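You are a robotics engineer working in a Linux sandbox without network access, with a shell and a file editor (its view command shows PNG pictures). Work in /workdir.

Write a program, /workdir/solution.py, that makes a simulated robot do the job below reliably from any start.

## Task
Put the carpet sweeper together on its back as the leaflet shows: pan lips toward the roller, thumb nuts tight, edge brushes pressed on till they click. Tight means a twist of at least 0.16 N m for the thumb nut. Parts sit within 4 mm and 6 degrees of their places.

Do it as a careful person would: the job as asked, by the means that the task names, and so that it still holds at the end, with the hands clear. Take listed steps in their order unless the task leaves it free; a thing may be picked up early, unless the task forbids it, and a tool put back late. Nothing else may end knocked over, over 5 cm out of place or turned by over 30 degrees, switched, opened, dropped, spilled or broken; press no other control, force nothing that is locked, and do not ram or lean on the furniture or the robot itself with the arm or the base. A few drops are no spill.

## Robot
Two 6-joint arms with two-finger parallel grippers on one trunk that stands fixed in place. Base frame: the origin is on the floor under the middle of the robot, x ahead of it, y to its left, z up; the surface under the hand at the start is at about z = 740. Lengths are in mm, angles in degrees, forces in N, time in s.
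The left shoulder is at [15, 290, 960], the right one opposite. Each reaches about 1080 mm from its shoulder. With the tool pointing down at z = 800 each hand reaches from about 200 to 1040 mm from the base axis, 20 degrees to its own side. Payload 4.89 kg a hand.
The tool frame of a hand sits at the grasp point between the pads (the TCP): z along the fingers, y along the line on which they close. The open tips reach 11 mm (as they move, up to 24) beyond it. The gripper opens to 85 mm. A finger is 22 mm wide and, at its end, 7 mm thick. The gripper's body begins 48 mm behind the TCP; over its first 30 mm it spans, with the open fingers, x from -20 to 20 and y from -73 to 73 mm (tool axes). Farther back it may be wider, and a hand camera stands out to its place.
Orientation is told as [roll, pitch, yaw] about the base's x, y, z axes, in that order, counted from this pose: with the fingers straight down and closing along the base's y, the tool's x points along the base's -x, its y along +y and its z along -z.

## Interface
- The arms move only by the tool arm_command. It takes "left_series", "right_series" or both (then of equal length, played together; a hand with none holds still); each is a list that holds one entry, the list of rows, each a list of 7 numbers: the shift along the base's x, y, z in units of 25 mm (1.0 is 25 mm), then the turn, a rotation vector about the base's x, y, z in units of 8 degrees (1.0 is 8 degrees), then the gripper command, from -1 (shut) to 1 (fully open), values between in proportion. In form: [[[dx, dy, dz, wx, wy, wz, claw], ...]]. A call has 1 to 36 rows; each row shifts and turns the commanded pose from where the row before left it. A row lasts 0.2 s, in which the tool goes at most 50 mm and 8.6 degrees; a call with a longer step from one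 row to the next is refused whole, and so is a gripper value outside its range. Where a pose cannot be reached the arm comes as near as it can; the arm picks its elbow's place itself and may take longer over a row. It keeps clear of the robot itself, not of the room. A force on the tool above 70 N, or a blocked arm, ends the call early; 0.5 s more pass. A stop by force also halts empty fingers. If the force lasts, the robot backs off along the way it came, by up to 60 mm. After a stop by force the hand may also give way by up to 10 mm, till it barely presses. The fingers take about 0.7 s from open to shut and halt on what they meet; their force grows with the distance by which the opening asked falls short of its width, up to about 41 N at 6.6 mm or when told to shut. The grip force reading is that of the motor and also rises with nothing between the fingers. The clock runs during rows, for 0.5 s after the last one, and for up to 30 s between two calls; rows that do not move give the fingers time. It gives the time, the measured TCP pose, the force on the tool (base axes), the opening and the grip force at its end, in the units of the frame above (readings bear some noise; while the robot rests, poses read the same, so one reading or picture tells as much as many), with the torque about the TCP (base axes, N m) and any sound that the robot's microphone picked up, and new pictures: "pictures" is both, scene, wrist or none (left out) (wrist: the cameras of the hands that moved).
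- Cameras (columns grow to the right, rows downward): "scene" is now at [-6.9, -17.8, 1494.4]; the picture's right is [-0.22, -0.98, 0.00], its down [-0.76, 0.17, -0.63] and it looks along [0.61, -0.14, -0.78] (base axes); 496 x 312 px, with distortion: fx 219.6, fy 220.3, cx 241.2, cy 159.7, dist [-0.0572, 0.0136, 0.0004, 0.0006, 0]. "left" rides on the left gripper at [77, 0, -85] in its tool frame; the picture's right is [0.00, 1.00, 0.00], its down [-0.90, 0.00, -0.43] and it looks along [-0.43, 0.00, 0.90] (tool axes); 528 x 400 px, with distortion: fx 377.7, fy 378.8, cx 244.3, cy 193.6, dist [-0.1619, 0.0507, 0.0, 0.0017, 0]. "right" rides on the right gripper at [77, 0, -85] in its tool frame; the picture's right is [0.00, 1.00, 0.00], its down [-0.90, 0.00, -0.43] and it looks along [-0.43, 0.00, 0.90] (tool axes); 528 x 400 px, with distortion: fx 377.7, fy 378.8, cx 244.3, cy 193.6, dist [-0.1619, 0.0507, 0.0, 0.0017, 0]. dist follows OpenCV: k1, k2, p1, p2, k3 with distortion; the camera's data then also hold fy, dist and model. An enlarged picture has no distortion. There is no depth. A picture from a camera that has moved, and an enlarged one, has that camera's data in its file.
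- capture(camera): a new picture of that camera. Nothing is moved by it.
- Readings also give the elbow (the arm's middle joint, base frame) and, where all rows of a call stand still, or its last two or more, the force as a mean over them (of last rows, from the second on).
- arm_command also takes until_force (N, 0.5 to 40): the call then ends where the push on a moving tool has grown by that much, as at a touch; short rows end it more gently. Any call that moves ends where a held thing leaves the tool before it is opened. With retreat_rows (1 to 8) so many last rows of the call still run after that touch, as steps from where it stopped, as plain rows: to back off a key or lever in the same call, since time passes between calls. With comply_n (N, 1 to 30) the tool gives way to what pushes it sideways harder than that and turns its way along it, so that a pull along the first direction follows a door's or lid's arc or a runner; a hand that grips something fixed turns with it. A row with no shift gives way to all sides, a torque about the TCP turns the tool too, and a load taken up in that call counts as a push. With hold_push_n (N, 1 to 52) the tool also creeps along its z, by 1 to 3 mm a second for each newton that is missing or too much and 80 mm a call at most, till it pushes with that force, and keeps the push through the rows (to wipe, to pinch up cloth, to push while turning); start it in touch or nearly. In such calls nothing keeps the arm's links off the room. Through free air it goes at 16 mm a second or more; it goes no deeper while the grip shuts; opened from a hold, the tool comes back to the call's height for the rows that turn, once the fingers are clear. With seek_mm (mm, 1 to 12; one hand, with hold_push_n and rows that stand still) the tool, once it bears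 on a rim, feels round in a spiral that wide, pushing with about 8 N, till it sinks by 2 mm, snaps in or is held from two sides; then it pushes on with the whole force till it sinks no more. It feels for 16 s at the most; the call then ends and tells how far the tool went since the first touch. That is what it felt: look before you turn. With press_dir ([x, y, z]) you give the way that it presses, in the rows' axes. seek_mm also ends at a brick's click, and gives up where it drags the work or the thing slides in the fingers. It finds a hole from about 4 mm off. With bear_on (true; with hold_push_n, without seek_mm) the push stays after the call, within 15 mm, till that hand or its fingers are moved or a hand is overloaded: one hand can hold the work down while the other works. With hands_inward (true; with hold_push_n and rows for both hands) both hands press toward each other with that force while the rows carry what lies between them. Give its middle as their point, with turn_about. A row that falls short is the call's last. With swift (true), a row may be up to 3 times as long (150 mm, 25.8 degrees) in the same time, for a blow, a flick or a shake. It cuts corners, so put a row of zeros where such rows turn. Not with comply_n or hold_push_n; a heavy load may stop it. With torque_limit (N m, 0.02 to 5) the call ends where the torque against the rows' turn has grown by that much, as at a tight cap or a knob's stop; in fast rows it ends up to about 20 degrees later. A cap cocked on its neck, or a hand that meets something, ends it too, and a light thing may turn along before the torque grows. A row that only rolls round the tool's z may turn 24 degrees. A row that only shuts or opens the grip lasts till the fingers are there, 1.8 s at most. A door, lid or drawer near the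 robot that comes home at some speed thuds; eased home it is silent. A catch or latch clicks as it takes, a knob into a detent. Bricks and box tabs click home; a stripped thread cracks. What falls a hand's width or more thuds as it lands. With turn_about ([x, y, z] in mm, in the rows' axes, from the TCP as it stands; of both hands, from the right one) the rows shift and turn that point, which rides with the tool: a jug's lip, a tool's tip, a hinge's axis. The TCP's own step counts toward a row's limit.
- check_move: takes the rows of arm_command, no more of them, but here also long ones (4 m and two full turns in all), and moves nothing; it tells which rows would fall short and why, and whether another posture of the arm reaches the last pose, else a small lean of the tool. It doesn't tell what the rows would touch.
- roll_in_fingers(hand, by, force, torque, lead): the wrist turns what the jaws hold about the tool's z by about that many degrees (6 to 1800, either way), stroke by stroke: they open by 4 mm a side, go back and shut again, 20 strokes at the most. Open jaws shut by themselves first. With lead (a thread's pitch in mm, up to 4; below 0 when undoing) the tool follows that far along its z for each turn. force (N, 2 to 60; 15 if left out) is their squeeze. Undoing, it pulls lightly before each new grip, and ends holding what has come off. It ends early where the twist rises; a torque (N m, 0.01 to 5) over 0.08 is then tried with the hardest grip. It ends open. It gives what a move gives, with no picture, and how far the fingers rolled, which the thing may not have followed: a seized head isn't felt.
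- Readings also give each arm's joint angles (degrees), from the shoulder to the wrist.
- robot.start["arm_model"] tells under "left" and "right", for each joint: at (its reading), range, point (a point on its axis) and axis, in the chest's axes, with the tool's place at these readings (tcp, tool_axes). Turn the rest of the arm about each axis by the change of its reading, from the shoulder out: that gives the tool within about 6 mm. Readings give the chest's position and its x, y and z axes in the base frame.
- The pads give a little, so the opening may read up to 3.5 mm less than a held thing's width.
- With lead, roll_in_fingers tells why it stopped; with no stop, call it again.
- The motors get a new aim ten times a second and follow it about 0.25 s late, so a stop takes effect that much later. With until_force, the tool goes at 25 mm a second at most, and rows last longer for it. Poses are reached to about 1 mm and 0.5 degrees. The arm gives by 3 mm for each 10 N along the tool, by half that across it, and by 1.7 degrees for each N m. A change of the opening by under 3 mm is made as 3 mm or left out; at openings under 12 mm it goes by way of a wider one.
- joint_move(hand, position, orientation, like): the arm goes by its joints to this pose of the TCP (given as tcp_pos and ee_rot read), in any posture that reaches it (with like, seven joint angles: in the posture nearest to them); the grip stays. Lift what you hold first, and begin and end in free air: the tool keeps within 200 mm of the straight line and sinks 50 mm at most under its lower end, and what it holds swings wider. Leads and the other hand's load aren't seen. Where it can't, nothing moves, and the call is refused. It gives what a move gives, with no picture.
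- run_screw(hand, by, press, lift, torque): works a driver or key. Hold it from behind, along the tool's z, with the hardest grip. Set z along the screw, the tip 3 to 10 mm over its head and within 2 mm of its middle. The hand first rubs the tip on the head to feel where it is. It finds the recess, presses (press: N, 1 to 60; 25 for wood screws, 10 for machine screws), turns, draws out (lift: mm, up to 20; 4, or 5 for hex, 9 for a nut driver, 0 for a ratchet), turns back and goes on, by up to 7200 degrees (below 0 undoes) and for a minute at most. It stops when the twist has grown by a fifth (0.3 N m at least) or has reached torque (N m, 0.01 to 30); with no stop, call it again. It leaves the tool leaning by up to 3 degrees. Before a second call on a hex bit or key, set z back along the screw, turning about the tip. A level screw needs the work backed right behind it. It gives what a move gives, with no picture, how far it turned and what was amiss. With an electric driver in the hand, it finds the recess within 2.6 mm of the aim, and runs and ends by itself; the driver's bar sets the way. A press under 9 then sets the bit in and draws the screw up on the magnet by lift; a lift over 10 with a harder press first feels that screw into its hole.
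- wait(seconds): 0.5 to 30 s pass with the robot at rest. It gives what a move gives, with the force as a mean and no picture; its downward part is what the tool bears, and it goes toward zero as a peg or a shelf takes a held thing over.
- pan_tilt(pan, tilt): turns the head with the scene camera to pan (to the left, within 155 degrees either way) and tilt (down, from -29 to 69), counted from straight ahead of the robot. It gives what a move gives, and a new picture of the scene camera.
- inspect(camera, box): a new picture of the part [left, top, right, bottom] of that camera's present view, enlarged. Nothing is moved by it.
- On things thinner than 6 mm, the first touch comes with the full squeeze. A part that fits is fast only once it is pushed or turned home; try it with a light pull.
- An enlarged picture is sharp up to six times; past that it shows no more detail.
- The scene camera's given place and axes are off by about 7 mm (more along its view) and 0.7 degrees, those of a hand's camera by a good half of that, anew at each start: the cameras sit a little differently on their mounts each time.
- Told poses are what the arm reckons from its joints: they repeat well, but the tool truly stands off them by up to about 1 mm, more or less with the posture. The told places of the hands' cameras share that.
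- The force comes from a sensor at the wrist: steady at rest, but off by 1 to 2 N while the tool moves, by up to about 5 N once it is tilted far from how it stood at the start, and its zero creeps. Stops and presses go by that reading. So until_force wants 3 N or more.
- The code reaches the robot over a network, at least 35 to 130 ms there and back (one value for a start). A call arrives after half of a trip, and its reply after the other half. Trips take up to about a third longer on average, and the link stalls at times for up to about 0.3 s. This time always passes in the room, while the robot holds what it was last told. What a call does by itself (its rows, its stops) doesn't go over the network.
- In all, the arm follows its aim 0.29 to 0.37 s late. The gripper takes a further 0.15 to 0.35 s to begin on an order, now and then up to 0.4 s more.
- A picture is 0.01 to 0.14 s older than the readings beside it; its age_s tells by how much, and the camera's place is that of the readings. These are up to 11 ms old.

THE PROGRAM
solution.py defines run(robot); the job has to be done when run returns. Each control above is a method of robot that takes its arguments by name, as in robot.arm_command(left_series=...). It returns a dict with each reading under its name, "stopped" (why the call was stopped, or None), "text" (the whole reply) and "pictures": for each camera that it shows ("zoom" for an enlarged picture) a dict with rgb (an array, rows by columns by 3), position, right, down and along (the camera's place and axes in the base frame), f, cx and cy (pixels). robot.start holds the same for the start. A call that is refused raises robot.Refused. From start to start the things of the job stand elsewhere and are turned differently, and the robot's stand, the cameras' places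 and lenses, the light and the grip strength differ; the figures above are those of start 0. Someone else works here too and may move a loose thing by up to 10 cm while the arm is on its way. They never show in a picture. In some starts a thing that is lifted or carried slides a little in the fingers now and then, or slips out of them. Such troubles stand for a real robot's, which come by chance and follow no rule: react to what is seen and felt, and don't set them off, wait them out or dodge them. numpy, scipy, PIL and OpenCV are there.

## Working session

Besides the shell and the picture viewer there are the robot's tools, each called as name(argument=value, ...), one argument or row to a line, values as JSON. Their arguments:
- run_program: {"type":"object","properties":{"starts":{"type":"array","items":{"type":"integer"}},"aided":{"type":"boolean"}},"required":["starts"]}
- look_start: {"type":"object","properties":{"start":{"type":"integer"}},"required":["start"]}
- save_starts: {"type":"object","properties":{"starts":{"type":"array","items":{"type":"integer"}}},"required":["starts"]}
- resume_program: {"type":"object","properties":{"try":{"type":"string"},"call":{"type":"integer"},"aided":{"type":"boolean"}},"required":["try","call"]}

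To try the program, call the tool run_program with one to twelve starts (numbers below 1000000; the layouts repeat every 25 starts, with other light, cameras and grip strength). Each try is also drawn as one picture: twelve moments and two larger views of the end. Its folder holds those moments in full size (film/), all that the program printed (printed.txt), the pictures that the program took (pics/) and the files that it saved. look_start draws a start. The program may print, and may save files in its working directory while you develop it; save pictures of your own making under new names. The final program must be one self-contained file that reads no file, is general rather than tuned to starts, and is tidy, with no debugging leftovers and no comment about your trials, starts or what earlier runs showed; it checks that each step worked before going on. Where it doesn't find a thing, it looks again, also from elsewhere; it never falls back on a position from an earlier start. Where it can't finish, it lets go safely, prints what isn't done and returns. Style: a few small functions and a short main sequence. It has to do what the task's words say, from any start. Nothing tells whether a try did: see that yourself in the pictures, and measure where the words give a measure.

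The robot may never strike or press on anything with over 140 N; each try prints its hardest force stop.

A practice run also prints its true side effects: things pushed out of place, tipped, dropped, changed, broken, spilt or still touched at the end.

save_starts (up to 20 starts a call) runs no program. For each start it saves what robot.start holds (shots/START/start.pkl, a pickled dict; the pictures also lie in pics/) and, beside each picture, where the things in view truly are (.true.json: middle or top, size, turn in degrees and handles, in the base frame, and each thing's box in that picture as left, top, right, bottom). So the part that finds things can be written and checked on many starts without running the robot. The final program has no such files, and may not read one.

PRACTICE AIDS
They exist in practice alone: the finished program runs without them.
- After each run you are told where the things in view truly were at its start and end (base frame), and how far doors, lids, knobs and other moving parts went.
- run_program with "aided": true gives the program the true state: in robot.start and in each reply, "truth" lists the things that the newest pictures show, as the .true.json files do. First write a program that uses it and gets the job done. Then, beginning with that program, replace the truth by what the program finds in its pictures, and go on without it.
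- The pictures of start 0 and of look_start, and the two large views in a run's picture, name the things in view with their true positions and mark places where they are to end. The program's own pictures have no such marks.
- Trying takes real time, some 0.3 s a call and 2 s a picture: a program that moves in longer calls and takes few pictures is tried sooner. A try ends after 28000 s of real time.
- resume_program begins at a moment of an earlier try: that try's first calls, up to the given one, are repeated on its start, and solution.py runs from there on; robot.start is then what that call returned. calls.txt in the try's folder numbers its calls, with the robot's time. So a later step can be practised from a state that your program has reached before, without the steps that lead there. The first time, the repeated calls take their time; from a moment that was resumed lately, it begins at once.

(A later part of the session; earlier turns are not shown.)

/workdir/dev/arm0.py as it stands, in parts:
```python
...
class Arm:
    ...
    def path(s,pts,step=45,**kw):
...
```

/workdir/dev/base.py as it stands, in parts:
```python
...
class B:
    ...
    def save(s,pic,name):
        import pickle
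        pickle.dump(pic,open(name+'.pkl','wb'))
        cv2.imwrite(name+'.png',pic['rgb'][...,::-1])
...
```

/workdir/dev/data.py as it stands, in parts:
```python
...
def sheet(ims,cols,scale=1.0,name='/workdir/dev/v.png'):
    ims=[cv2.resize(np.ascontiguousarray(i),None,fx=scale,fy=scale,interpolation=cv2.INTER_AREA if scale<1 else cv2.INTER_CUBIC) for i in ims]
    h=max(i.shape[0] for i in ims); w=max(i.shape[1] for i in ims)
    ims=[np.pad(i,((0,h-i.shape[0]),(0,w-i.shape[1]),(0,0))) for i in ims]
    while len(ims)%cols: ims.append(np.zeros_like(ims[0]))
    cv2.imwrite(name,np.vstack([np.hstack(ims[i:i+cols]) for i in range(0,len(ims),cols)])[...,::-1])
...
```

run_program(
  starts=[1020,1121,1222,1323,1424,917,1003,1105,1209,1312,1415,1518],
)

```text
start 1020: the program ran to its end; ended at 1624 s after 538 calls; force stops 0; side effects: none; picture: runs/033_start1020/film.png
truly, at the start (base frame, mm): dust pan middle [856.0, -342.0, 766.0], turned -23.0 degrees; dust pan middle [685.0, -295.0, 769.0], turned -97.0 degrees; brush roller middle [596.0, -279.0, 780.0], turned -97.0 degrees; sweeper wheel middle [858.0, 348.0, 780.0], turned -97.0 degrees; sweeper wheel middle [845.0, 249.0, 780.0], turned -97.0 degrees; sweeper wheel middle [774.0, 359.0, 780.0], turned -97.0 degrees; sweeper wheel middle [761.0, 260.0, 780.0], turned -97.0 degrees; axle cover middle [678.0, 321.0, 760.0], turned -7.0 degrees; axle cover middle [598.0, 331.0, 760.0], turned -7.0 degrees; wiper strip middle [516.0, -273.0, 767.0], turned -97.0 degrees; thumb nut middle [592.0, 212.0, 755.0], turned 94.0 degrees; thumb nut middle [515.0, 126.0, 746.0], turned -157.0 degrees; thumb nut middle [523.0, 191.0, 750.0], turned -122.0 degrees; thumb nut middle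 [563.0, 138.0, 755.0], turned -97.0 degrees; edge brush middle [523.0, 65.0, 763.0], turned -94.0 degrees; edge brush middle [516.0, 1.0, 763.0], turned -5.0 degrees
truly, at the end (base frame, mm): dust pan middle [679.0, 9.0, 773.0], turned 83.0 degrees; dust pan middle [800.0, -6.0, 773.0], turned -97.0 degrees; brush roller middle [740.0, 0.0, 783.0], turned -97.0 degrees; sweeper wheel middle [692.0, -96.0, 783.0], turned -98.0 degrees; sweeper wheel middle [763.0, -105.0, 783.0], turned -98.0 degrees; sweeper wheel middle [718.0, 108.0, 783.0], turned -97.0 degrees; sweeper wheel middle [789.0, 98.0, 783.0], turned -98.0 degrees; axle cover middle [727.0, -102.0, 794.0], turned -97.0 degrees; axle cover middle [753.0, 103.0, 794.0], turned 83.0 degrees; wiper strip middle [835.0, -11.0, 791.0], turned 83.0 degrees; thumb nut middle [644.0, -91.0, 802.0], turned 82.0 degrees; thumb nut middle [670.0, 114.0, 802.0], turned -160.0 degrees; thumb nut middle [810.0, -112.0, 802.0], turned -108.0 degrees; edge brush middle [803.0, 142.0, 795.0], turned -4.0 degrees; edge brush middle [715.0, 153.0, 795.0], turned 84.0 degrees; edge brush middle [678.0, -140.0, 795.0], turned -21.0 degrees
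The sweeper is put together.

start 1121: the program ran to its end; ended at 1806 s after 630 calls; force stops 0; side effects: none; picture: runs/033_start1121/film.png
truly, at the start (base frame, mm): dust pan middle [773.0, -490.0, 769.0], turned -101.0 degrees; dust pan middle [681.0, -411.0, 769.0], turned -102.0 degrees; brush roller middle [593.0, -388.0, 780.0], turned -102.0 degrees; sweeper wheel middle [904.0, 216.0, 780.0], turned -102.0 degrees; sweeper wheel middle [883.0, 118.0, 780.0], turned -102.0 degrees; sweeper wheel middle [820.0, 234.0, 780.0], turned -102.0 degrees; sweeper wheel middle [800.0, 136.0, 780.0], turned -102.0 degrees; axle cover middle [722.0, 203.0, 760.0], turned -12.0 degrees; axle cover middle [643.0, 220.0, 760.0], turned -12.0 degrees; wiper strip middle [514.0, -376.0, 767.0], turned -102.0 degrees; thumb nut middle [643.0, 93.0, 755.0], turned 3.0 degrees; thumb nut middle [760.0, 86.0, 755.0], turned 1.0 degrees; thumb nut middle [583.0, 194.0, 751.0], turned 15.0 degrees; thumb nut middle [592.0, 30.0, 755.0], turned -102.0 degrees; edge brush middle [577.0, -25.0, 763.0], turned -168.0 degrees; edge brush middle [541.0, -82.0, 763.0], turned -44.0 degrees
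truly, at the end (base frame, mm): dust pan middle [819.0, -133.0, 773.0], turned -102.0 degrees; dust pan middle [699.0, -107.0, 773.0], turned 78.0 degrees; brush roller middle [759.0, -121.0, 783.0], turned -102.0 degrees; sweeper wheel middle [816.0, -28.0, 783.0], turned -102.0 degrees; sweeper wheel middle [702.0, -214.0, 783.0], turned -102.0 degrees; sweeper wheel middle [746.0, -12.0, 783.0], turned -102.0 degrees; sweeper wheel middle [773.0, -228.0, 783.0], turned -102.0 degrees; axle cover middle [737.0, -221.0, 794.0], turned -102.0 degrees; axle cover middle [780.0, -20.0, 794.0], turned 78.0 degrees; wiper strip middle [851.0, -141.0, 791.0], turned -102.0 degrees; thumb nut middle [862.0, -37.0, 802.0], turned -43.0 degrees; thumb nut middle [698.0, -3.0, 802.0], turned -40.0 degrees; thumb nut middle [655.0, -204.0, 802.0], turned -138.0 degrees; edge brush middle [747.0, 33.0, 795.0], turned -76.0 degrees; edge brush middle [833.0, 15.0, 795.0], turned -37.0 degrees; edge brush middle [685.0, -256.0, 795.0], turned 87.0 degrees
Trying the thumb nut again: stopped in row 5 (left hand): the held thing left the tool; the commanded pose is now the measured one
Trying the edge brush again: stopped in row 4 (right hand): the held thing left the tool; the commanded pose is now the measured one
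The sweeper is put together.

start 1222: the program ran to its end; ended at 1521 s after 546 calls; force stops 0; side effects: none; picture: runs/033_start1222/film.png
truly, at the start (base frame, mm): dust pan middle [722.0, -283.0, 769.0], turned -83.0 degrees; dust pan middle [630.0, -295.0, 769.0], turned -83.0 degrees; brush roller middle [540.0, -301.0, 780.0], turned -83.0 degrees; sweeper wheel middle [637.0, 371.0, 780.0], turned -83.0 degrees; sweeper wheel middle [650.0, 272.0, 780.0], turned -83.0 degrees; sweeper wheel middle [553.0, 361.0, 780.0], turned -83.0 degrees; sweeper wheel middle [565.0, 261.0, 780.0], turned -83.0 degrees; axle cover middle [469.0, 300.0, 760.0], turned 7.0 degrees; axle cover middle [390.0, 290.0, 760.0], turned 7.0 degrees; wiper strip middle [461.0, -316.0, 767.0], turned -83.0 degrees; thumb nut middle [465.0, 121.0, 755.0], turned -103.0 degrees; thumb nut middle [657.0, 207.0, 755.0], turned -171.0 degrees; thumb nut middle [362.0, 156.0, 755.0], turned 44.0 degrees; thumb nut middle [595.0, 207.0, 755.0], turned 33.0 degrees; edge brush middle [395.0, -9.0, 763.0], turned 158.0 degrees; edge brush middle [411.0, -197.0, 763.0], turned 110.0 degrees
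truly, at the end (base frame, mm): dust pan middle [670.0, 12.0, 773.0], turned -83.0 degrees; dust pan middle [550.0, -3.0, 773.0], turned 97.0 degrees; brush roller middle [610.0, 4.0, 783.0], turned -83.0 degrees; sweeper wheel middle [562.0, 103.0, 783.0], turned -83.0 degrees; sweeper wheel middle [633.0, 111.0, 783.0], turned -83.0 degrees; sweeper wheel middle [587.0, -102.0, 783.0], turned -83.0 degrees; sweeper wheel middle [659.0, -93.0, 783.0], turned -83.0 degrees; axle cover middle [598.0, 108.0, 794.0], turned 97.0 degrees; axle cover middle [622.0, -98.0, 794.0], turned -83.0 degrees; wiper strip middle [704.0, 17.0, 791.0], turned -83.0 degrees; thumb nut middle [514.0, 97.0, 802.0], turned -48.0 degrees; thumb nut middle [539.0, -108.0, 802.0], turned 105.0 degrees; thumb nut middle [681.0, 117.0, 802.0], turned 52.0 degrees; edge brush middle [635.0, 157.0, 795.0], turned -110.0 degrees; edge brush middle [672.0, -137.0, 795.0], turned -158.0 degrees; edge brush middle [548.0, 146.0, 795.0], turned -39.0 degrees
The sweeper is put together.

start 1323: the program ran to its end; ended at 1650 s after 591 calls; force stops 0; side effects: none; picture: runs/033_start1323/film.png
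truly, at the start (base frame, mm): dust pan middle [824.0, -161.0, 769.0], turned 84.0 degrees; dust pan middle [687.0, -138.0, 769.0], turned -77.0 degrees; brush roller middle [597.0, -153.0, 780.0], turned -77.0 degrees; sweeper wheel middle [624.0, 526.0, 780.0], turned -77.0 degrees; sweeper wheel middle [647.0, 428.0, 780.0], turned -77.0 degrees; sweeper wheel middle [541.0, 506.0, 780.0], turned -77.0 degrees; sweeper wheel middle [564.0, 409.0, 780.0], turned -77.0 degrees; axle cover middle [464.0, 437.0, 760.0], turned 13.0 degrees; axle cover middle [387.0, 419.0, 760.0], turned 13.0 degrees; wiper strip middle [520.0, -176.0, 767.0], turned -77.0 degrees; thumb nut middle [609.0, 351.0, 755.0], turned 29.0 degrees; thumb nut middle [512.0, 324.0, 755.0], turned 119.0 degrees; thumb nut middle [361.0, 272.0, 751.0], turned 103.0 degrees; thumb nut middle [394.0, 231.0, 755.0], turned 124.0 degrees; edge brush middle [462.0, 184.0, 763.0], turned -79.0 degrees; edge brush middle [437.0, 58.0, 763.0], turned -46.0 degrees
truly, at the end (base frame, mm): dust pan middle [575.0, 144.0, 773.0], turned 103.0 degrees; dust pan middle [694.0, 173.0, 773.0], turned -77.0 degrees; brush roller middle [635.0, 158.0, 783.0], turned -77.0 degrees; sweeper wheel middle [693.0, 67.0, 783.0], turned -76.0 degrees; sweeper wheel middle [623.0, 50.0, 783.0], turned -77.0 degrees; sweeper wheel middle [576.0, 250.0, 783.0], turned -77.0 degrees; sweeper wheel middle [645.0, 267.0, 783.0], turned -77.0 degrees; axle cover middle [658.0, 58.0, 794.0], turned -77.0 degrees; axle cover middle [611.0, 258.0, 794.0], turned 103.0 degrees; wiper strip middle [726.0, 180.0, 791.0], turned -77.0 degrees; thumb nut middle [692.0, 278.0, 802.0], turned 15.0 degrees; thumb nut middle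 [740.0, 78.0, 802.0], turned 126.0 degrees; thumb nut middle [529.0, 239.0, 802.0], turned 114.0 degrees; thumb nut middle [576.0, 39.0, 802.0], turned 152.0 degrees; edge brush middle [711.0, 25.0, 795.0], turned 12.0 degrees; edge brush middle [625.0, 4.0, 795.0], turned 51.0 degrees
The sweeper is put together.

start 1424: the program ran to its end; ended at 1564 s after 550 calls; force stops 0; side effects: none; picture: runs/033_start1424/film.png
truly, at the start (base frame, mm): dust pan middle [742.0, -360.0, 769.0], turned -177.0 degrees; dust pan middle [608.0, -301.0, 769.0], turned -80.0 degrees; brush roller middle [518.0, -311.0, 780.0], turned -80.0 degrees; sweeper wheel middle [587.0, 365.0, 780.0], turned -80.0 degrees; sweeper wheel middle [604.0, 266.0, 780.0], turned -80.0 degrees; sweeper wheel middle [503.0, 350.0, 780.0], turned -80.0 degrees; sweeper wheel middle [520.0, 252.0, 780.0], turned -80.0 degrees; axle cover middle [422.0, 286.0, 760.0], turned 10.0 degrees; axle cover middle [344.0, 273.0, 760.0], turned 10.0 degrees; wiper strip middle [440.0, -329.0, 767.0], turned -80.0 degrees; thumb nut middle [411.0, 142.0, 755.0], turned -80.0 degrees; thumb nut middle [639.0, 203.0, 755.0], turned -64.0 degrees; thumb nut middle [368.0, -203.0, 751.0], turned -156.0 degrees; thumb nut middle [325.0, 73.0, 752.0], turned 8.0 degrees; edge brush middle [430.0, 19.0, 763.0], turned 142.0 degrees; edge brush middle [428.0, -119.0, 763.0], turned 175.0 degrees
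truly, at the end (base frame, mm): dust pan middle [636.0, 7.0, 773.0], turned -80.0 degrees; dust pan middle [514.0, -13.0, 773.0], turned 100.0 degrees; brush roller middle [575.0, -2.0, 783.0], turned -81.0 degrees; sweeper wheel middle [628.0, -97.0, 783.0], turned -81.0 degrees; sweeper wheel middle [557.0, -110.0, 783.0], turned -80.0 degrees; sweeper wheel middle [523.0, 93.0, 783.0], turned -81.0 degrees; sweeper wheel middle [594.0, 105.0, 783.0], turned -80.0 degrees; axle cover middle [593.0, -103.0, 794.0], turned -80.0 degrees; axle cover middle [558.0, 99.0, 794.0], turned 100.0 degrees; wiper strip middle [669.0, 13.0, 791.0], turned -81.0 degrees; thumb nut middle [475.0, 85.0, 802.0], turned -91.0 degrees; thumb nut middle [641.0, 113.0, 802.0], turned -142.0 degrees; thumb nut middle [675.0, -90.0, 802.0], turned -159.0 degrees; thumb nut middle [509.0, -118.0, 802.0], turned -6.0 degrees; edge brush middle [507.0, 136.0, 795.0], turned -127.0 degrees; edge brush middle [594.0, 151.0, 795.0], turned -94.0 degrees
Trying the thumb nut again: the thumb nut is not between the fingers
The sweeper is put together.

start 917: the program ran to its end; ended at 1806 s after 647 calls; force stops 0; side effects: none; picture: runs/033_start917/film.png
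truly, at the start (base frame, mm): dust pan middle [785.0, -474.0, 769.0], turned 150.0 degrees; dust pan middle [650.0, -469.0, 769.0], turned -104.0 degrees; brush roller middle [573.0, -410.0, 780.0], turned -103.0 degrees; sweeper wheel middle [897.0, 187.0, 780.0], turned -103.0 degrees; sweeper wheel middle [874.0, 90.0, 780.0], turned -103.0 degrees; sweeper wheel middle [814.0, 206.0, 780.0], turned -103.0 degrees; sweeper wheel middle [791.0, 109.0, 780.0], turned -103.0 degrees; axle cover middle [714.0, 178.0, 760.0], turned -13.0 degrees; axle cover middle [636.0, 196.0, 760.0], turned -13.0 degrees; wiper strip middle [494.0, -397.0, 767.0], turned -103.0 degrees; thumb nut middle [620.0, 74.0, 755.0], turned -14.0 degrees; thumb nut middle [524.0, -35.0, 746.0], turned 111.0 degrees; thumb nut middle [598.0, 15.0, 755.0], turned 27.0 degrees; thumb nut middle [590.0, 235.0, 751.0], turned 15.0 degrees; edge brush middle [596.0, -191.0, 763.0], turned 67.0 degrees; edge brush middle [506.0, -174.0, 763.0], turned -157.0 degrees
truly, at the end (base frame, mm): dust pan middle [805.0, -161.0, 773.0], turned -103.0 degrees; dust pan middle [685.0, -133.0, 773.0], turned 77.0 degrees; brush roller middle [744.0, -147.0, 783.0], turned -104.0 degrees; sweeper wheel middle [686.0, -239.0, 783.0], turned -103.0 degrees; sweeper wheel middle [804.0, -55.0, 783.0], turned -103.0 degrees; sweeper wheel middle [734.0, -38.0, 783.0], turned -103.0 degrees; sweeper wheel middle [756.0, -255.0, 783.0], turned -103.0 degrees; axle cover middle [720.0, -246.0, 794.0], turned -103.0 degrees; axle cover middle [768.0, -47.0, 794.0], turned -103.0 degrees; wiper strip middle [837.0, -169.0, 791.0], turned -104.0 degrees; thumb nut middle [802.0, -266.0, 802.0], turned -25.0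 degrees; thumb nut middle [850.0, -66.0, 802.0], turned 101.0 degrees; thumb nut middle [639.0, -227.0, 802.0], turned 16.0 degrees; thumb nut middle [687.0, -27.0, 802.0], turned 139.0 degrees; edge brush middle [822.0, -13.0, 795.0], turned 157.0 degrees; edge brush middle [753.0, -301.0, 795.0], turned -65.0 degrees
Trying the thumb nut again: stopped in row 5 (left hand): the held thing left the tool; the commanded pose is now the measured one
Trying the edge brush again: the edge brush does not go into its seat
The sweeper is put together.

start 1003: the program ran to its end; ended at 1604 s after 547 calls; force stops 0; side effects: none; picture: runs/033_start1003/film.png
truly, at the start (base frame, mm): dust pan middle [728.0, -113.0, 769.0], turned -78.0 degrees; dust pan middle [638.0, -132.0, 769.0], turned -78.0 degrees; brush roller middle [548.0, -147.0, 780.0], turned -78.0 degrees; sweeper wheel middle [583.0, 531.0, 780.0], turned -78.0 degrees; sweeper wheel middle [604.0, 434.0, 780.0], turned -78.0 degrees; sweeper wheel middle [500.0, 513.0, 780.0], turned -78.0 degrees; sweeper wheel middle [521.0, 415.0, 780.0], turned -78.0 degrees; axle cover middle [422.0, 445.0, 760.0], turned 12.0 degrees; axle cover middle [344.0, 427.0, 760.0], turned 12.0 degrees; wiper strip middle [471.0, -169.0, 767.0], turned -78.0 degrees; thumb nut middle [435.0, 277.0, 755.0], turned -134.0 degrees; thumb nut middle [564.0, 369.0, 755.0], turned -128.0 degrees; thumb nut middle [516.0, 357.0, 755.0], turned 114.0 degrees; thumb nut middle [312.0, 296.0, 751.0], turned -81.0 degrees; edge brush middle [423.0, -48.0, 763.0], turned -16.0 degrees; edge brush middle [453.0, 159.0, 763.0], turned 101.0 degrees
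truly, at the end (base frame, mm): dust pan middle [649.0, 179.0, 773.0], turned -77.0 degrees; dust pan middle [529.0, 152.0, 773.0], turned 103.0 degrees; brush roller middle [589.0, 164.0, 783.0], turned -78.0 degrees; sweeper wheel middle [577.0, 57.0, 783.0], turned -77.0 degrees; sweeper wheel middle [647.0, 73.0, 783.0], turned -77.0 degrees; sweeper wheel middle [602.0, 274.0, 783.0], turned -77.0 degrees; sweeper wheel middle [532.0, 258.0, 783.0], turned -78.0 degrees; axle cover middle [567.0, 265.0, 794.0], turned 103.0 degrees; axle cover middle [611.0, 64.0, 794.0], turned -78.0 degrees; wiper strip middle [682.0, 185.0, 791.0], turned -77.0 degrees; thumb nut middle [649.0, 284.0, 802.0], turned -151.0 degrees; thumb nut middle [530.0, 46.0, 802.0], turned -108.0 degrees; thumb nut middle [694.0, 83.0, 802.0], turned 79.0 degrees; thumb nut middle [485.0, 247.0, 802.0], turned 17.0 degrees; edge brush middle [664.0, 30.0, 795.0], turned 74.0 degrees; edge brush middle [579.0, 11.0, 795.0], turned -169.0 degrees
The sweeper is put together.

start 1105: the program ran to its end; ended at 1477 s after 528 calls; force stops 0; side effects: none; picture: runs/033_start1105/film.png
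truly, at the start (base frame, mm): dust pan middle [764.0, -246.0, 766.0], turned -11.0 degrees; dust pan middle [590.0, -252.0, 769.0], turned -91.0 degrees; brush roller middle [500.0, -245.0, 780.0], turned -91.0 degrees; sweeper wheel middle [695.0, 406.0, 780.0], turned -91.0 degrees; sweeper wheel middle [693.0, 306.0, 780.0], turned -91.0 degrees; sweeper wheel middle [610.0, 408.0, 780.0], turned -91.0 degrees; sweeper wheel middle [608.0, 308.0, 780.0], turned -91.0 degrees; axle cover middle [519.0, 360.0, 760.0], turned -1.0 degrees; axle cover middle [439.0, 362.0, 760.0], turned -1.0 degrees; wiper strip middle [419.0, -248.0, 767.0], turned -91.0 degrees; thumb nut middle [691.0, 232.0, 755.0], turned -85.0 degrees; thumb nut middle [465.0, 225.0, 755.0], turned 87.0 degrees; thumb nut middle [483.0, 144.0, 755.0], turned 103.0 degrees; thumb nut middle [385.0, 287.0, 752.0], turned 167.0 degrees; edge brush middle [389.0, -99.0, 763.0], turned -179.0 degrees; edge brush middle [382.0, -182.0, 763.0], turned -75.0 degrees
truly, at the end (base frame, mm): dust pan middle [553.0, 49.0, 773.0], turned 89.0 degrees; dust pan middle [674.0, 46.0, 773.0], turned -91.0 degrees; brush roller middle [614.0, 48.0, 783.0], turned -91.0 degrees; sweeper wheel middle [648.0, -56.0, 783.0], turned -91.0 degrees; sweeper wheel middle [579.0, 152.0, 783.0], turned -91.0 degrees; sweeper wheel middle [652.0, 150.0, 783.0], turned -91.0 degrees; sweeper wheel middle [576.0, -55.0, 783.0], turned -91.0 degrees; axle cover middle [612.0, -54.0, 794.0], turned 89.0 degrees; axle cover middle [616.0, 150.0, 794.0], turned 89.0 degrees; wiper strip middle [709.0, 46.0, 791.0], turned -91.0 degrees; thumb nut middle [532.0, 153.0, 802.0], turned -150.0 degrees; thumb nut middle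 [695.0, -57.0, 802.0], turned 81.0 degrees; thumb nut middle [528.0, -53.0, 802.0], turned 70.0 degrees; thumb nut middle [700.0, 149.0, 802.0], turned 148.0 degrees; edge brush middle [655.0, -101.0, 795.0], turned -89.0 degrees; edge brush middle [573.0, 197.0, 795.0], turned 13.0 degrees
The sweeper is put together.

start 1209: the program ran to its end; ended at 323 s after 175 calls; force stops 0; side effects: none; picture: runs/033_start1209/film.png
truly, at the start (base frame, mm): dust pan middle [818.0, -301.0, 769.0], turned 82.0 degrees; dust pan middle [681.0, -271.0, 769.0], turned -89.0 degrees; brush roller middle [590.0, -268.0, 780.0], turned -89.0 degrees; sweeper wheel middle [755.0, 391.0, 780.0], turned -89.0 degrees; sweeper wheel middle [758.0, 291.0, 780.0], turned -89.0 degrees; sweeper wheel middle [670.0, 389.0, 780.0], turned -89.0 degrees; sweeper wheel middle [673.0, 289.0, 780.0], turned -89.0 degrees; axle cover middle [581.0, 337.0, 760.0], turned 1.0 degrees; axle cover middle [501.0, 336.0, 760.0], turned 1.0 degrees; wiper strip middle [510.0, -274.0, 767.0], turned -89.0 degrees; thumb nut middle [732.0, 224.0, 755.0], turned -124.0 degrees; thumb nut middle [444.0, 271.0, 746.0], turned 32.0 degrees; thumb nut middle [516.0, 195.0, 755.0], turned -155.0 degrees; thumb nut middle [472.0, 118.0, 755.0], turned -54.0 degrees; edge brush middle [517.0, 16.0, 763.0], turned -106.0 degrees; edge brush middle [449.0, -185.0, 752.0], turned -100.0 degrees
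truly, at the end (base frame, mm): dust pan middle [878.0, -306.0, 768.0], turned 83.0 degrees; dust pan middle [751.0, 31.0, 773.0], turned -89.0 degrees; brush roller middle [590.0, -268.0, 780.0], turned -89.0 degrees; sweeper wheel middle [755.0, 391.0, 780.0], turned -89.0 degrees; sweeper wheel middle [758.0, 291.0, 780.0], turned -89.0 degrees; sweeper wheel middle [670.0, 389.0, 780.0], turned -89.0 degrees; sweeper wheel middle [673.0, 289.0, 780.0], turned -89.0 degrees; axle cover middle [581.0, 337.0, 760.0], turned 1.0 degrees; axle cover middle [501.0, 336.0, 760.0], turned 1.0 degrees; wiper strip middle [510.0, -274.0, 767.0], turned -89.0 degrees; thumb nut middle [732.0, 224.0, 755.0], turned -124.0 degrees; thumb nut middle [444.0, 271.0, 746.0], turned 32.0 degrees; thumb nut middle [516.0, 195.0, 755.0], turned -155.0 degrees; thumb nut middle [472.0, 118.0, 755.0], turned -54.0 degrees; edge brush middle [517.0, 16.0, 763.0], turned -106.0 degrees; edge brush middle [449.0, -185.0, 752.0], turned -100.0 degrees
Trying the dust pan again: stopped in row 5 (right hand): the held thing left the tool; the commanded pose is now the measured one
Stopped, as no dust pan was found that the hands can take. Not fitted: 1 x dust pan, 1 x brush roller, 1 x wiper strip, 4 x wheel, 2 x axle cover, 4 x thumb nut, 4 x edge brush

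start 1312: the program ran to its end; ended at 1683 s after 590 calls; force stops 0; side effects: none; picture: runs/033_start1312/film.png
truly, at the start (base frame, mm): dust pan middle [878.0, -181.0, 768.0], turned 130.0 degrees; dust pan middle [721.0, -153.0, 769.0], turned -80.0 degrees; brush roller middle [631.0, -164.0, 780.0], turned -80.0 degrees; sweeper wheel middle [695.0, 512.0, 780.0], turned -80.0 degrees; sweeper wheel middle [712.0, 414.0, 780.0], turned -80.0 degrees; sweeper wheel middle [611.0, 498.0, 780.0], turned -80.0 degrees; sweeper wheel middle [628.0, 399.0, 780.0], turned -80.0 degrees; axle cover middle [530.0, 433.0, 760.0], turned 10.0 degrees; axle cover middle [452.0, 419.0, 760.0], turned 10.0 degrees; wiper strip middle [553.0, -183.0, 767.0], turned -80.0 degrees; thumb nut middle [696.0, 338.0, 755.0], turned 7.0 degrees; thumb nut middle [536.0, 252.0, 755.0], turned -163.0 degrees; thumb nut middle [397.0, 421.0, 751.0], turned 174.0 degrees; thumb nut middle [439.0, 193.0, 752.0], turned -44.0 degrees; edge brush middle [538.0, 184.0, 763.0], turned -11.0 degrees; edge brush middle [489.0, -5.0, 763.0], turned 51.0 degrees
truly, at the end (base frame, mm): dust pan middle [624.0, 135.0, 773.0], turned 100.0 degrees; dust pan middle [746.0, 157.0, 773.0], turned -80.0 degrees; brush roller middle [685.0, 146.0, 783.0], turned -80.0 degrees; sweeper wheel middle [703.0, 252.0, 783.0], turned -80.0 degrees; sweeper wheel middle [668.0, 38.0, 783.0], turned -80.0 degrees; sweeper wheel middle [632.0, 240.0, 783.0], turned -80.0 degrees; sweeper wheel middle [739.0, 50.0, 783.0], turned -80.0 degrees; axle cover middle [704.0, 44.0, 794.0], turned -80.0 degrees; axle cover middle [668.0, 247.0, 794.0], turned -80.0 degrees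; wiper strip middle [779.0, 162.0, 791.0], turned -80.0 degrees; thumb nut middle [750.0, 262.0, 802.0], turned -94.0 degrees; thumb nut middle [585.0, 232.0, 802.0], turned -19.0 degrees; thumb nut middle [621.0, 29.0, 802.0], turned 162.0 degrees; thumb nut middle [786.0, 59.0, 802.0], turned -46.0 degrees; edge brush middle [616.0, 284.0, 795.0], turned 79.0 degrees; edge brush middle [755.0, 7.0, 795.0], turned 142.0 degrees
Trying the thumb nut again: stopped in row 4 (left hand): the held thing left the tool; the commanded pose is now the measured one
The sweeper is put together.

start 1415: the program ran to its end; ended at 2380 s after 986 calls; force stops 0; side effects: none; picture: runs/033_start1415/film.png
truly, at the start (base frame, mm): dust pan middle [768.0, -483.0, 766.0], turned 131.0 degrees; dust pan middle [586.0, -439.0, 769.0], turned -93.0 degrees; brush roller middle [496.0, -428.0, 780.0], turned -93.0 degrees; sweeper wheel middle [713.0, 215.0, 780.0], turned -93.0 degrees; sweeper wheel middle [707.0, 115.0, 780.0], turned -93.0 degrees; sweeper wheel middle [628.0, 220.0, 780.0], turned -93.0 degrees; sweeper wheel middle [622.0, 120.0, 780.0], turned -93.0 degrees; axle cover middle [535.0, 175.0, 760.0], turned -3.0 degrees; axle cover middle [455.0, 180.0, 760.0], turned -3.0 degrees; wiper strip middle [415.0, -429.0, 767.0], turned -93.0 degrees; thumb nut middle [705.0, 54.0, 755.0], turned 97.0 degrees; thumb nut middle [395.0, 52.0, 751.0], turned -77.0 degrees; thumb nut middle [390.0, -39.0, 751.0], turned 149.0 degrees; thumb nut middle [402.0, 195.0, 751.0], turned 132.0 degrees; edge brush middle [373.0, -138.0, 752.0], turned -98.0 degrees; edge brush middle [476.0, -126.0, 763.0], turned -39.0 degrees
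truly, at the end (base frame, mm): dust pan middle [559.0, -137.0, 773.0], turned 86.0 degrees; dust pan middle [681.0, -144.0, 773.0], turned -93.0 degrees; brush roller middle [620.0, -140.0, 783.0], turned -94.0 degrees; sweeper wheel middle [590.0, -35.0, 783.0], turned -94.0 degrees; sweeper wheel middle [661.0, -40.0, 783.0], turned -93.0 degrees; sweeper wheel middle [577.0, -240.0, 783.0], turned -93.0 degrees; sweeper wheel middle [649.0, -245.0, 783.0], turned -94.0 degrees; axle cover middle [626.0, -37.0, 794.0], turned 86.0 degrees; axle cover middle [612.0, -242.0, 794.0], turned -93.0 degrees; wiper strip middle [714.0, -146.0, 791.0], turned -94.0 degrees; thumb nut middle [697.0, -248.0, 802.0], turned 6.0 degrees; thumb nut middle [709.0, -42.0, 802.0], turned -174.0 degrees; thumb nut middle [529.0, -237.0, 802.0], turned 127.0 degrees; thumb nut middle [542.0, -32.0, 802.0], turned -127.0 degrees; edge brush middle [566.0, -285.0, 795.0], turned -30.0 degrees; edge brush middle [584.0, 11.0, 795.0], turned 48.0 degrees
Trying the thumb nut again: stopped in row 6 (right hand): the held thing left the tool; the commanded pose is now the measured one
Trying the thumb nut again: stopped in row 6 (right hand): the held thing left the tool; the commanded pose is now the measured one
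Trying the thumb nut again: something is in the fingers' way
Trying the thumb nut again: stopped in row 5 (right hand): the held thing left the tool; the commanded pose is now the measured one
Trying the thumb nut again: something is in the fingers' way
Trying the thumb nut again: the thumb nut had to be moved first
Trying the thumb nut again: something is in the fingers' way
Trying the thumb nut again: something is in the fingers' way
Trying the thumb nut again: the thumb nut had to be moved first
Trying the thumb nut again: something is in the fingers' way
Trying the thumb nut again: something is in the fingers' way
Trying the thumb nut again: the thumb nut had to be moved first
Trying the thumb nut again: the thumb nut is not between the fingers
The sweeper is put together.

start 1518: the program ran to its end; ended at 1804 s after 675 calls; force stops 0; side effects: none; picture: runs/033_start1518/film.png
truly, at the start (base frame, mm): dust pan middle [646.0, -524.0, 767.0], turned 150.0 degrees; dust pan middle [505.0, -436.0, 769.0], turned -102.0 degrees; brush roller middle [418.0, -412.0, 780.0], turned -102.0 degrees; sweeper wheel middle [734.0, 189.0, 780.0], turned -102.0 degrees; sweeper wheel middle [713.0, 91.0, 780.0], turned -102.0 degrees; sweeper wheel middle [651.0, 207.0, 780.0], turned -102.0 degrees; sweeper wheel middle [630.0, 109.0, 780.0], turned -102.0 degrees; axle cover middle [552.0, 178.0, 760.0], turned -12.0 degrees; axle cover middle [474.0, 195.0, 760.0], turned -12.0 degrees; wiper strip middle [338.0, -400.0, 767.0], turned -102.0 degrees; thumb nut middle [613.0, 51.0, 755.0], turned -56.0 degrees; thumb nut middle [505.0, 64.0, 755.0], turned 106.0 degrees; thumb nut middle [416.0, 178.0, 751.0], turned 173.0 degrees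; thumb nut middle [388.0, 80.0, 751.0], turned -110.0 degrees; edge brush middle [451.0, -87.0, 763.0], turned 46.0 degrees; edge brush middle [332.0, -251.0, 763.0], turned 152.0 degrees
truly, at the end (base frame, mm): dust pan middle [525.0, -134.0, 773.0], turned 78.0 degrees; dust pan middle [644.0, -159.0, 773.0], turned -102.0 degrees; brush roller middle [585.0, -146.0, 783.0], turned -102.0 degrees; sweeper wheel middle [572.0, -38.0, 783.0], turned -102.0 degrees; sweeper wheel middle [598.0, -254.0, 783.0], turned -102.0 degrees; sweeper wheel middle [642.0, -54.0, 783.0], turned -102.0 degrees; sweeper wheel middle [529.0, -239.0, 783.0], turned -102.0 degrees; axle cover middle [606.0, -46.0, 794.0], turned 77.0 degrees; axle cover middle [563.0, -248.0, 794.0], turned -102.0 degrees; wiper strip middle [678.0, -166.0, 791.0], turned -102.0 degrees; thumb nut middle [646.0, -265.0, 802.0], turned -130.0 degrees; thumb nut middle [481.0, -229.0, 802.0], turned 86.0 degrees; thumb nut middle [690.0, -64.0, 802.0], turned 124.0 degrees; thumb nut middle [525.0, -28.0, 802.0], turned -90.0 degrees; edge brush middle [511.0, -282.0, 795.0], turned 135.0 degrees; edge brush middle [574.0, 8.0, 795.0], turned -118.0 degrees
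Trying the axle cover again: the axle cover is not in its seat
Trying the axle cover again: the axle cover is not between the fingers
Trying the axle cover again: the axle cover is not between the fingers
Trying the axle cover again: the axle cover had to be moved first
The sweeper is put together.
```

```bash
cd /workdir && ls runs/033_start1209/pics | grep png | tr '\n' ' '; cat runs/033_start1209/pics/$(ls runs/033_start1209/pics | grep zoom.json | tail -1); echo; cat dev/vw.py; cat > dev/sheet.py <<'EOF'
# sheet.py RUN FROM TO [pattern] : contact sheet of the program's pictures -> dev/v.png
import sys,glob,os
from PIL import Image, ImageDraw
run,a,b=sys.argv[1],int(sys.argv[2]),int(sys.argv[3]); pat=sys.argv[4] if len(sys.argv)>4 else ''
fs=sorted((int(os.path.basename(f).split('_')[0]),f) for f in glob.glob(f'/workdir/runs/{run}/pics/*{pat}.png'))
fs=[f for f in fs if a<=f[0]<=b][::int(sys.argv[5]) if len(sys.argv)>5 else 1][:30]; c=3 if len(fs)<=6 else 4 if len(fs)<=16 else 6; w=1320//c; h=w*400//528
W=Image.new('RGB',(c*w,-(-len(fs)//c)*h))
for i,(n,f) in enumerate(fs):
    im=Image.open(f).convert('RGB').resize((w,h)); ImageDraw.Draw(im).text((4,4),os.path.basename(f)[:-4],fill=(255,255,0)); W.paste(im,(i%c*w,i//c*h))
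W.save('/workdir/dev/v.png')
EOF
python3 dev/sheet.py 033_start1209 60 125
```

```text
000_left.png 000_right.png 000_scene.png 004_zoom.png 006_zoom.png 009_zoom.png 011_zoom.png 014_zoom.png 016_zoom.png 019_right.png 023_zoom.png 025_zoom.png 028_zoom.png 030_zoom.png 033_zoom.png 035_zoom.png 038_left.png 040_left.png 042_left.png 045_left.png 049_right.png 051_right.png 053_right.png 056_zoom.png 058_zoom.png 066_zoom.png 074_zoom.png 077_zoom.png 080_zoom.png 082_zoom.png 092_zoom.png 094_zoom.png 097_right.png 099_right.png 101_right.png 105_left.png 107_left.png 110_left.png 113_zoom.png 116_zoom.png 118_right.png 120_right.png 122_right.png 126_left.png 128_left.png 130_left.png 134_zoom.png 136_zoom.png 139_right.png 141_right.png 143_right.png 147_left.png 149_left.png 151_left.png 153_left.png 155_left.png 157_left.png 161_right.png 163_right.png 165_right.png 167_right.png 170_right.png 172_right.png 175_left.png 177_left.png 180_left.png 183_zoom.png 185_zoom.png 188_right.png 190_right.png 192_right.png 195_left.png 198_left.png 200_left.png 203_zoom.png 205_zoom.png {"position": [910.4, -377.9, 932.2], "right": [-0.9002, -0.4354, 0.0042], "down": [-0.3914, 0.8133, 0.4305], "along": [-0.1908, 0.3859, -0.9025], "f": 343.0, "cx": 239.0, "cy": 191.6, "age_s": 0.045}
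import sys,pickle,numpy as np,cv2
sys.path.insert(0,'/workdir/dev')
from sol import *
from PIL import Image
np.set_printoptions(precision=1,suppress=True,linewidth=200)
def raw(run,n): return pickle.load(open(f'/workdir/runs/{run}/views/{n}.pkl','rb'))
_W={}
def wood(run,side):
    if (run,side) not in _W:
        n=1
        while not(raw(run,n)['side']==side and 'dist' in raw(run,n)['picture']): n+=1
        d=raw(run,n); view=View(d['picture'],d['frame'],d['mount'])
        pixels = view.project(block(np.r_[-225:-105:6], np.r_[-200:201:6], (BOARD,)))
        colours = view.smooth[view.index(pixels[view.shows(pixels)])] + 3
        _W[run,side]=np.median(colours / colours[:, 1:2], 0) * np.median(colours[:, 1])
    return _W[run,side]
def vw(run,n):
    d=raw(run,n); d['wood']=wood(run,d['side']); v=View(d['picture'],d['frame'],d['mount'],d['wood']); v.hand=inv(d['frame'])@pose(*d['measured']); v.d=d; v.n=n
    for b in finger_bodies(d['width']): v.fill(v.clear,apply(v.hand,b),0)
    return v
def mont(ims,cols=3,scale=1,out='/workdir/dev/v.png'):
    ims=[cv2.resize(np.ascontiguousarray(i),(int(528*scale),int(400*scale)),interpolation=cv2.INTER_AREA if scale<1 else cv2.INTER_CUBIC) for i in ims]
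    while len(ims)%cols: ims.append(np.zeros_like(ims[0]))
    Image.fromarray(np.vstack([np.hstack(ims[i:i+cols]) for i in range(0,len(ims),cols)])).save(out)
def tag(v,text=None):
    im=v.rgb.copy(); cv2.putText(im,str(text or v.n),(5,22),0,0.7,(255,255,0),2); return im
def over(im,v,kind,P,col=(255,0,255)):
    if kind.bodies: pts=outline_of(kind)(v,inv(v.camera)@P)[0]
    else: pts=kind.mark
    for p in v.project(apply(P,pts)): cv2.circle(im,(int(round(p[0])),int(round(p[1]))),1,col,-1)
    return im
if __name__=='__main__':
    run=sys.argv[1]; ns=[int(a) for a in sys.argv[2:]]
    mont([tag(vw(run,n)) for n in ns],cols=min(3,len(ns)),scale=1 if len(ns)<=6 else 0.8)
def bench_of(run,n=20):
    class R: start=pickle.load(open(f"/workdir/shots/{int(run.split('start')[1])%25%20}/start.pkl",'rb'))
    return Bench(R,raw(run,n)['frame'])
```

View /workdir/dev/v.png

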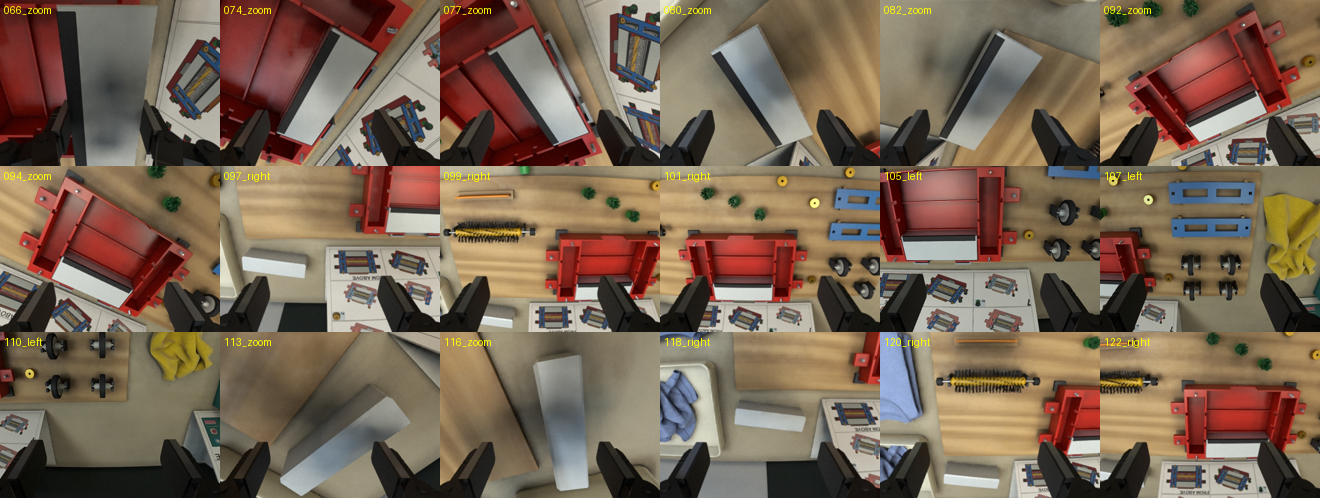

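```bash
cd /workdir && ls runs/033_start1415/pics | grep png | sed 's/.png//;s/_zoom//;s/_right/R/;s/_left/L/' | sort -n | tr '\n' ' ' | cut -c330-; echo; echo; ls runs/033_start1518/pics | grep png | sed 's/.png//;s/_zoom//;s/_right/R/;s/_left/L/' | sort -n | tr '\n' ' ' | cut -c270-620; echo; grep roll_in runs/033_start1415/calls.txt | tr '\n' ';'
```

```text
292R 294R 297L 299L 301L 305 307 317 319 321R 323R 325R 328L 330L 332L 336 338 344 355 357 375 378 380 382 389 410 412 431 433 442 444 446L 448L 450L 453R 455R 457R 459 461 474 476 484 486 488R 490R 492R 495L 497L 500L 502 504 517 519 525 536 538 557 559 566 568 570L 572L 574L 578R 580R 582R 585 587 596 598 600L 602L 604L 607R 609R 611R 614 616 624 626 628L 630L 632L 635R 637R 639R 642 644 652 654 656L 658L 660L 663R 665R 668R 671 673 682 684 686L 688L 690L 693R 695R 697R 700 702 709 711 713L 715L 718L 721R 723R 725R 728 730 738 740 742L 744L 746L 749R 751R 753R 756 758 767 770 772L 774L 776L 779R 781R 783R 786 788 796 798 800L 802L 804L 807R 809R 811R 814 816 829 831 837 857 859 878 880 895 897 913 915 943 945 961 963 975 977 993 995 1012 1014 1029 1031 


34 236 243 251 253 255 257 260 262 264R 266R 269R 272L 274L 276L 279 282 291 293 295R 297R 300R 303L 305L 307L 310 312 322 324 326R 328R 330R 334L 336L 338L 341 343 353 355 357R 359R 361R 364L 366L 368L 372 374 376 378 381 383 390 397 399 402 404 411 421 423 441 443 450 460 462 481 483 491 502 504 523 525 538 540 542 544 547 549 555 565 567 586 588 

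317 652.9 s roll_in_fingers;319 722.8 s roll_in_fingers;321 743.9 s roll_in_fingers;368 888.3 s roll_in_fingers;370 956.9 s roll_in_fingers;372 978.5 s roll_in_fingers;488 1258.3 s roll_in_fingers;490 1327.7 s roll_in_fingers;492 1347.3 s roll_in_fingers;801 1953.2 s roll_in_fingers;803 2023.5 s roll_in_fingers;805 2041.6 s roll_in_fingers;
```

```bash
cd /workdir && python3 - <<'EOF'
from PIL import Image, ImageDraw
L=[('1415',n) for n in (557,566,585,614,642,671,700,728,756,786,814)]+[('1518',n) for n in (243,251,279,291,310,341,372)]
c=6;w=220;h=167
W=Image.new('RGB',(c*w,3*h))
for i,(r,n) in enumerate(L):
    im=Image.open(f'runs/033_start{r}/pics/{n}_zoom.png').convert('RGB').resize((w,h),Image.LANCZOS); ImageDraw.Draw(im).text((4,4),f'{r} {n}',fill=(255,255,0)); W.paste(im,(i%c*w,i//c*h))
W.save('dev/v.png')
EOF
```

```text
(no output)
```

View /workdir/dev/v.png

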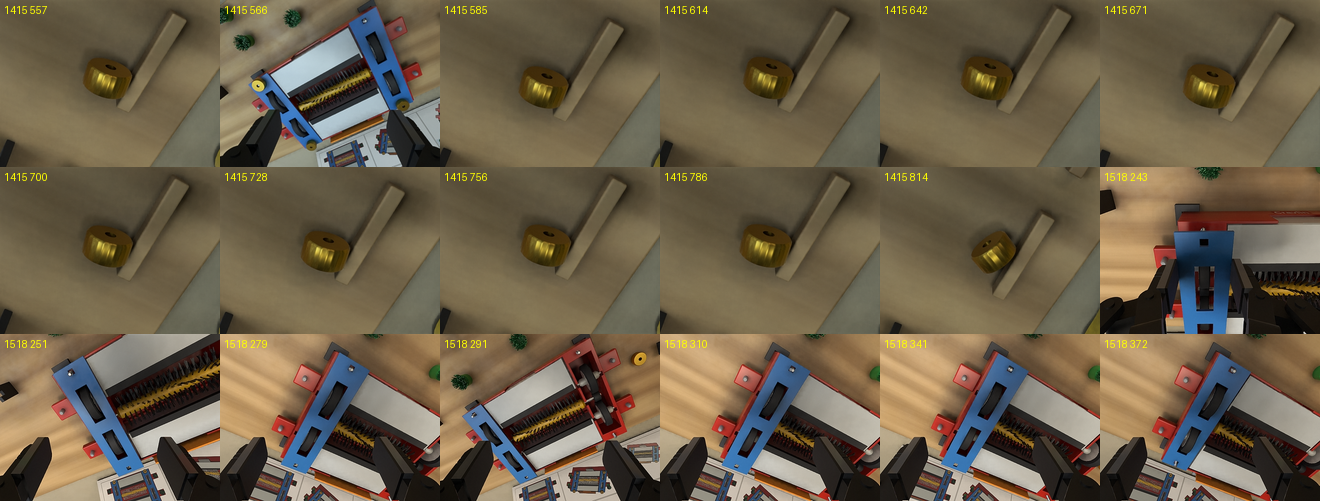

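save_starts(
  starts=[1209,1415,1518,301],
)

```text
shots/1209: start.pkl, pics/000_scene.true.json, pics/000_right.true.json, pics/000_left.true.json
shots/1415: start.pkl, pics/000_scene.true.json, pics/000_right.true.json, pics/000_left.true.json
shots/1518: start.pkl, pics/000_scene.true.json, pics/000_right.true.json, pics/000_left.true.json
shots/301: start.pkl, pics/000_scene.true.json, pics/000_right.true.json, pics/000_left.true.json
```

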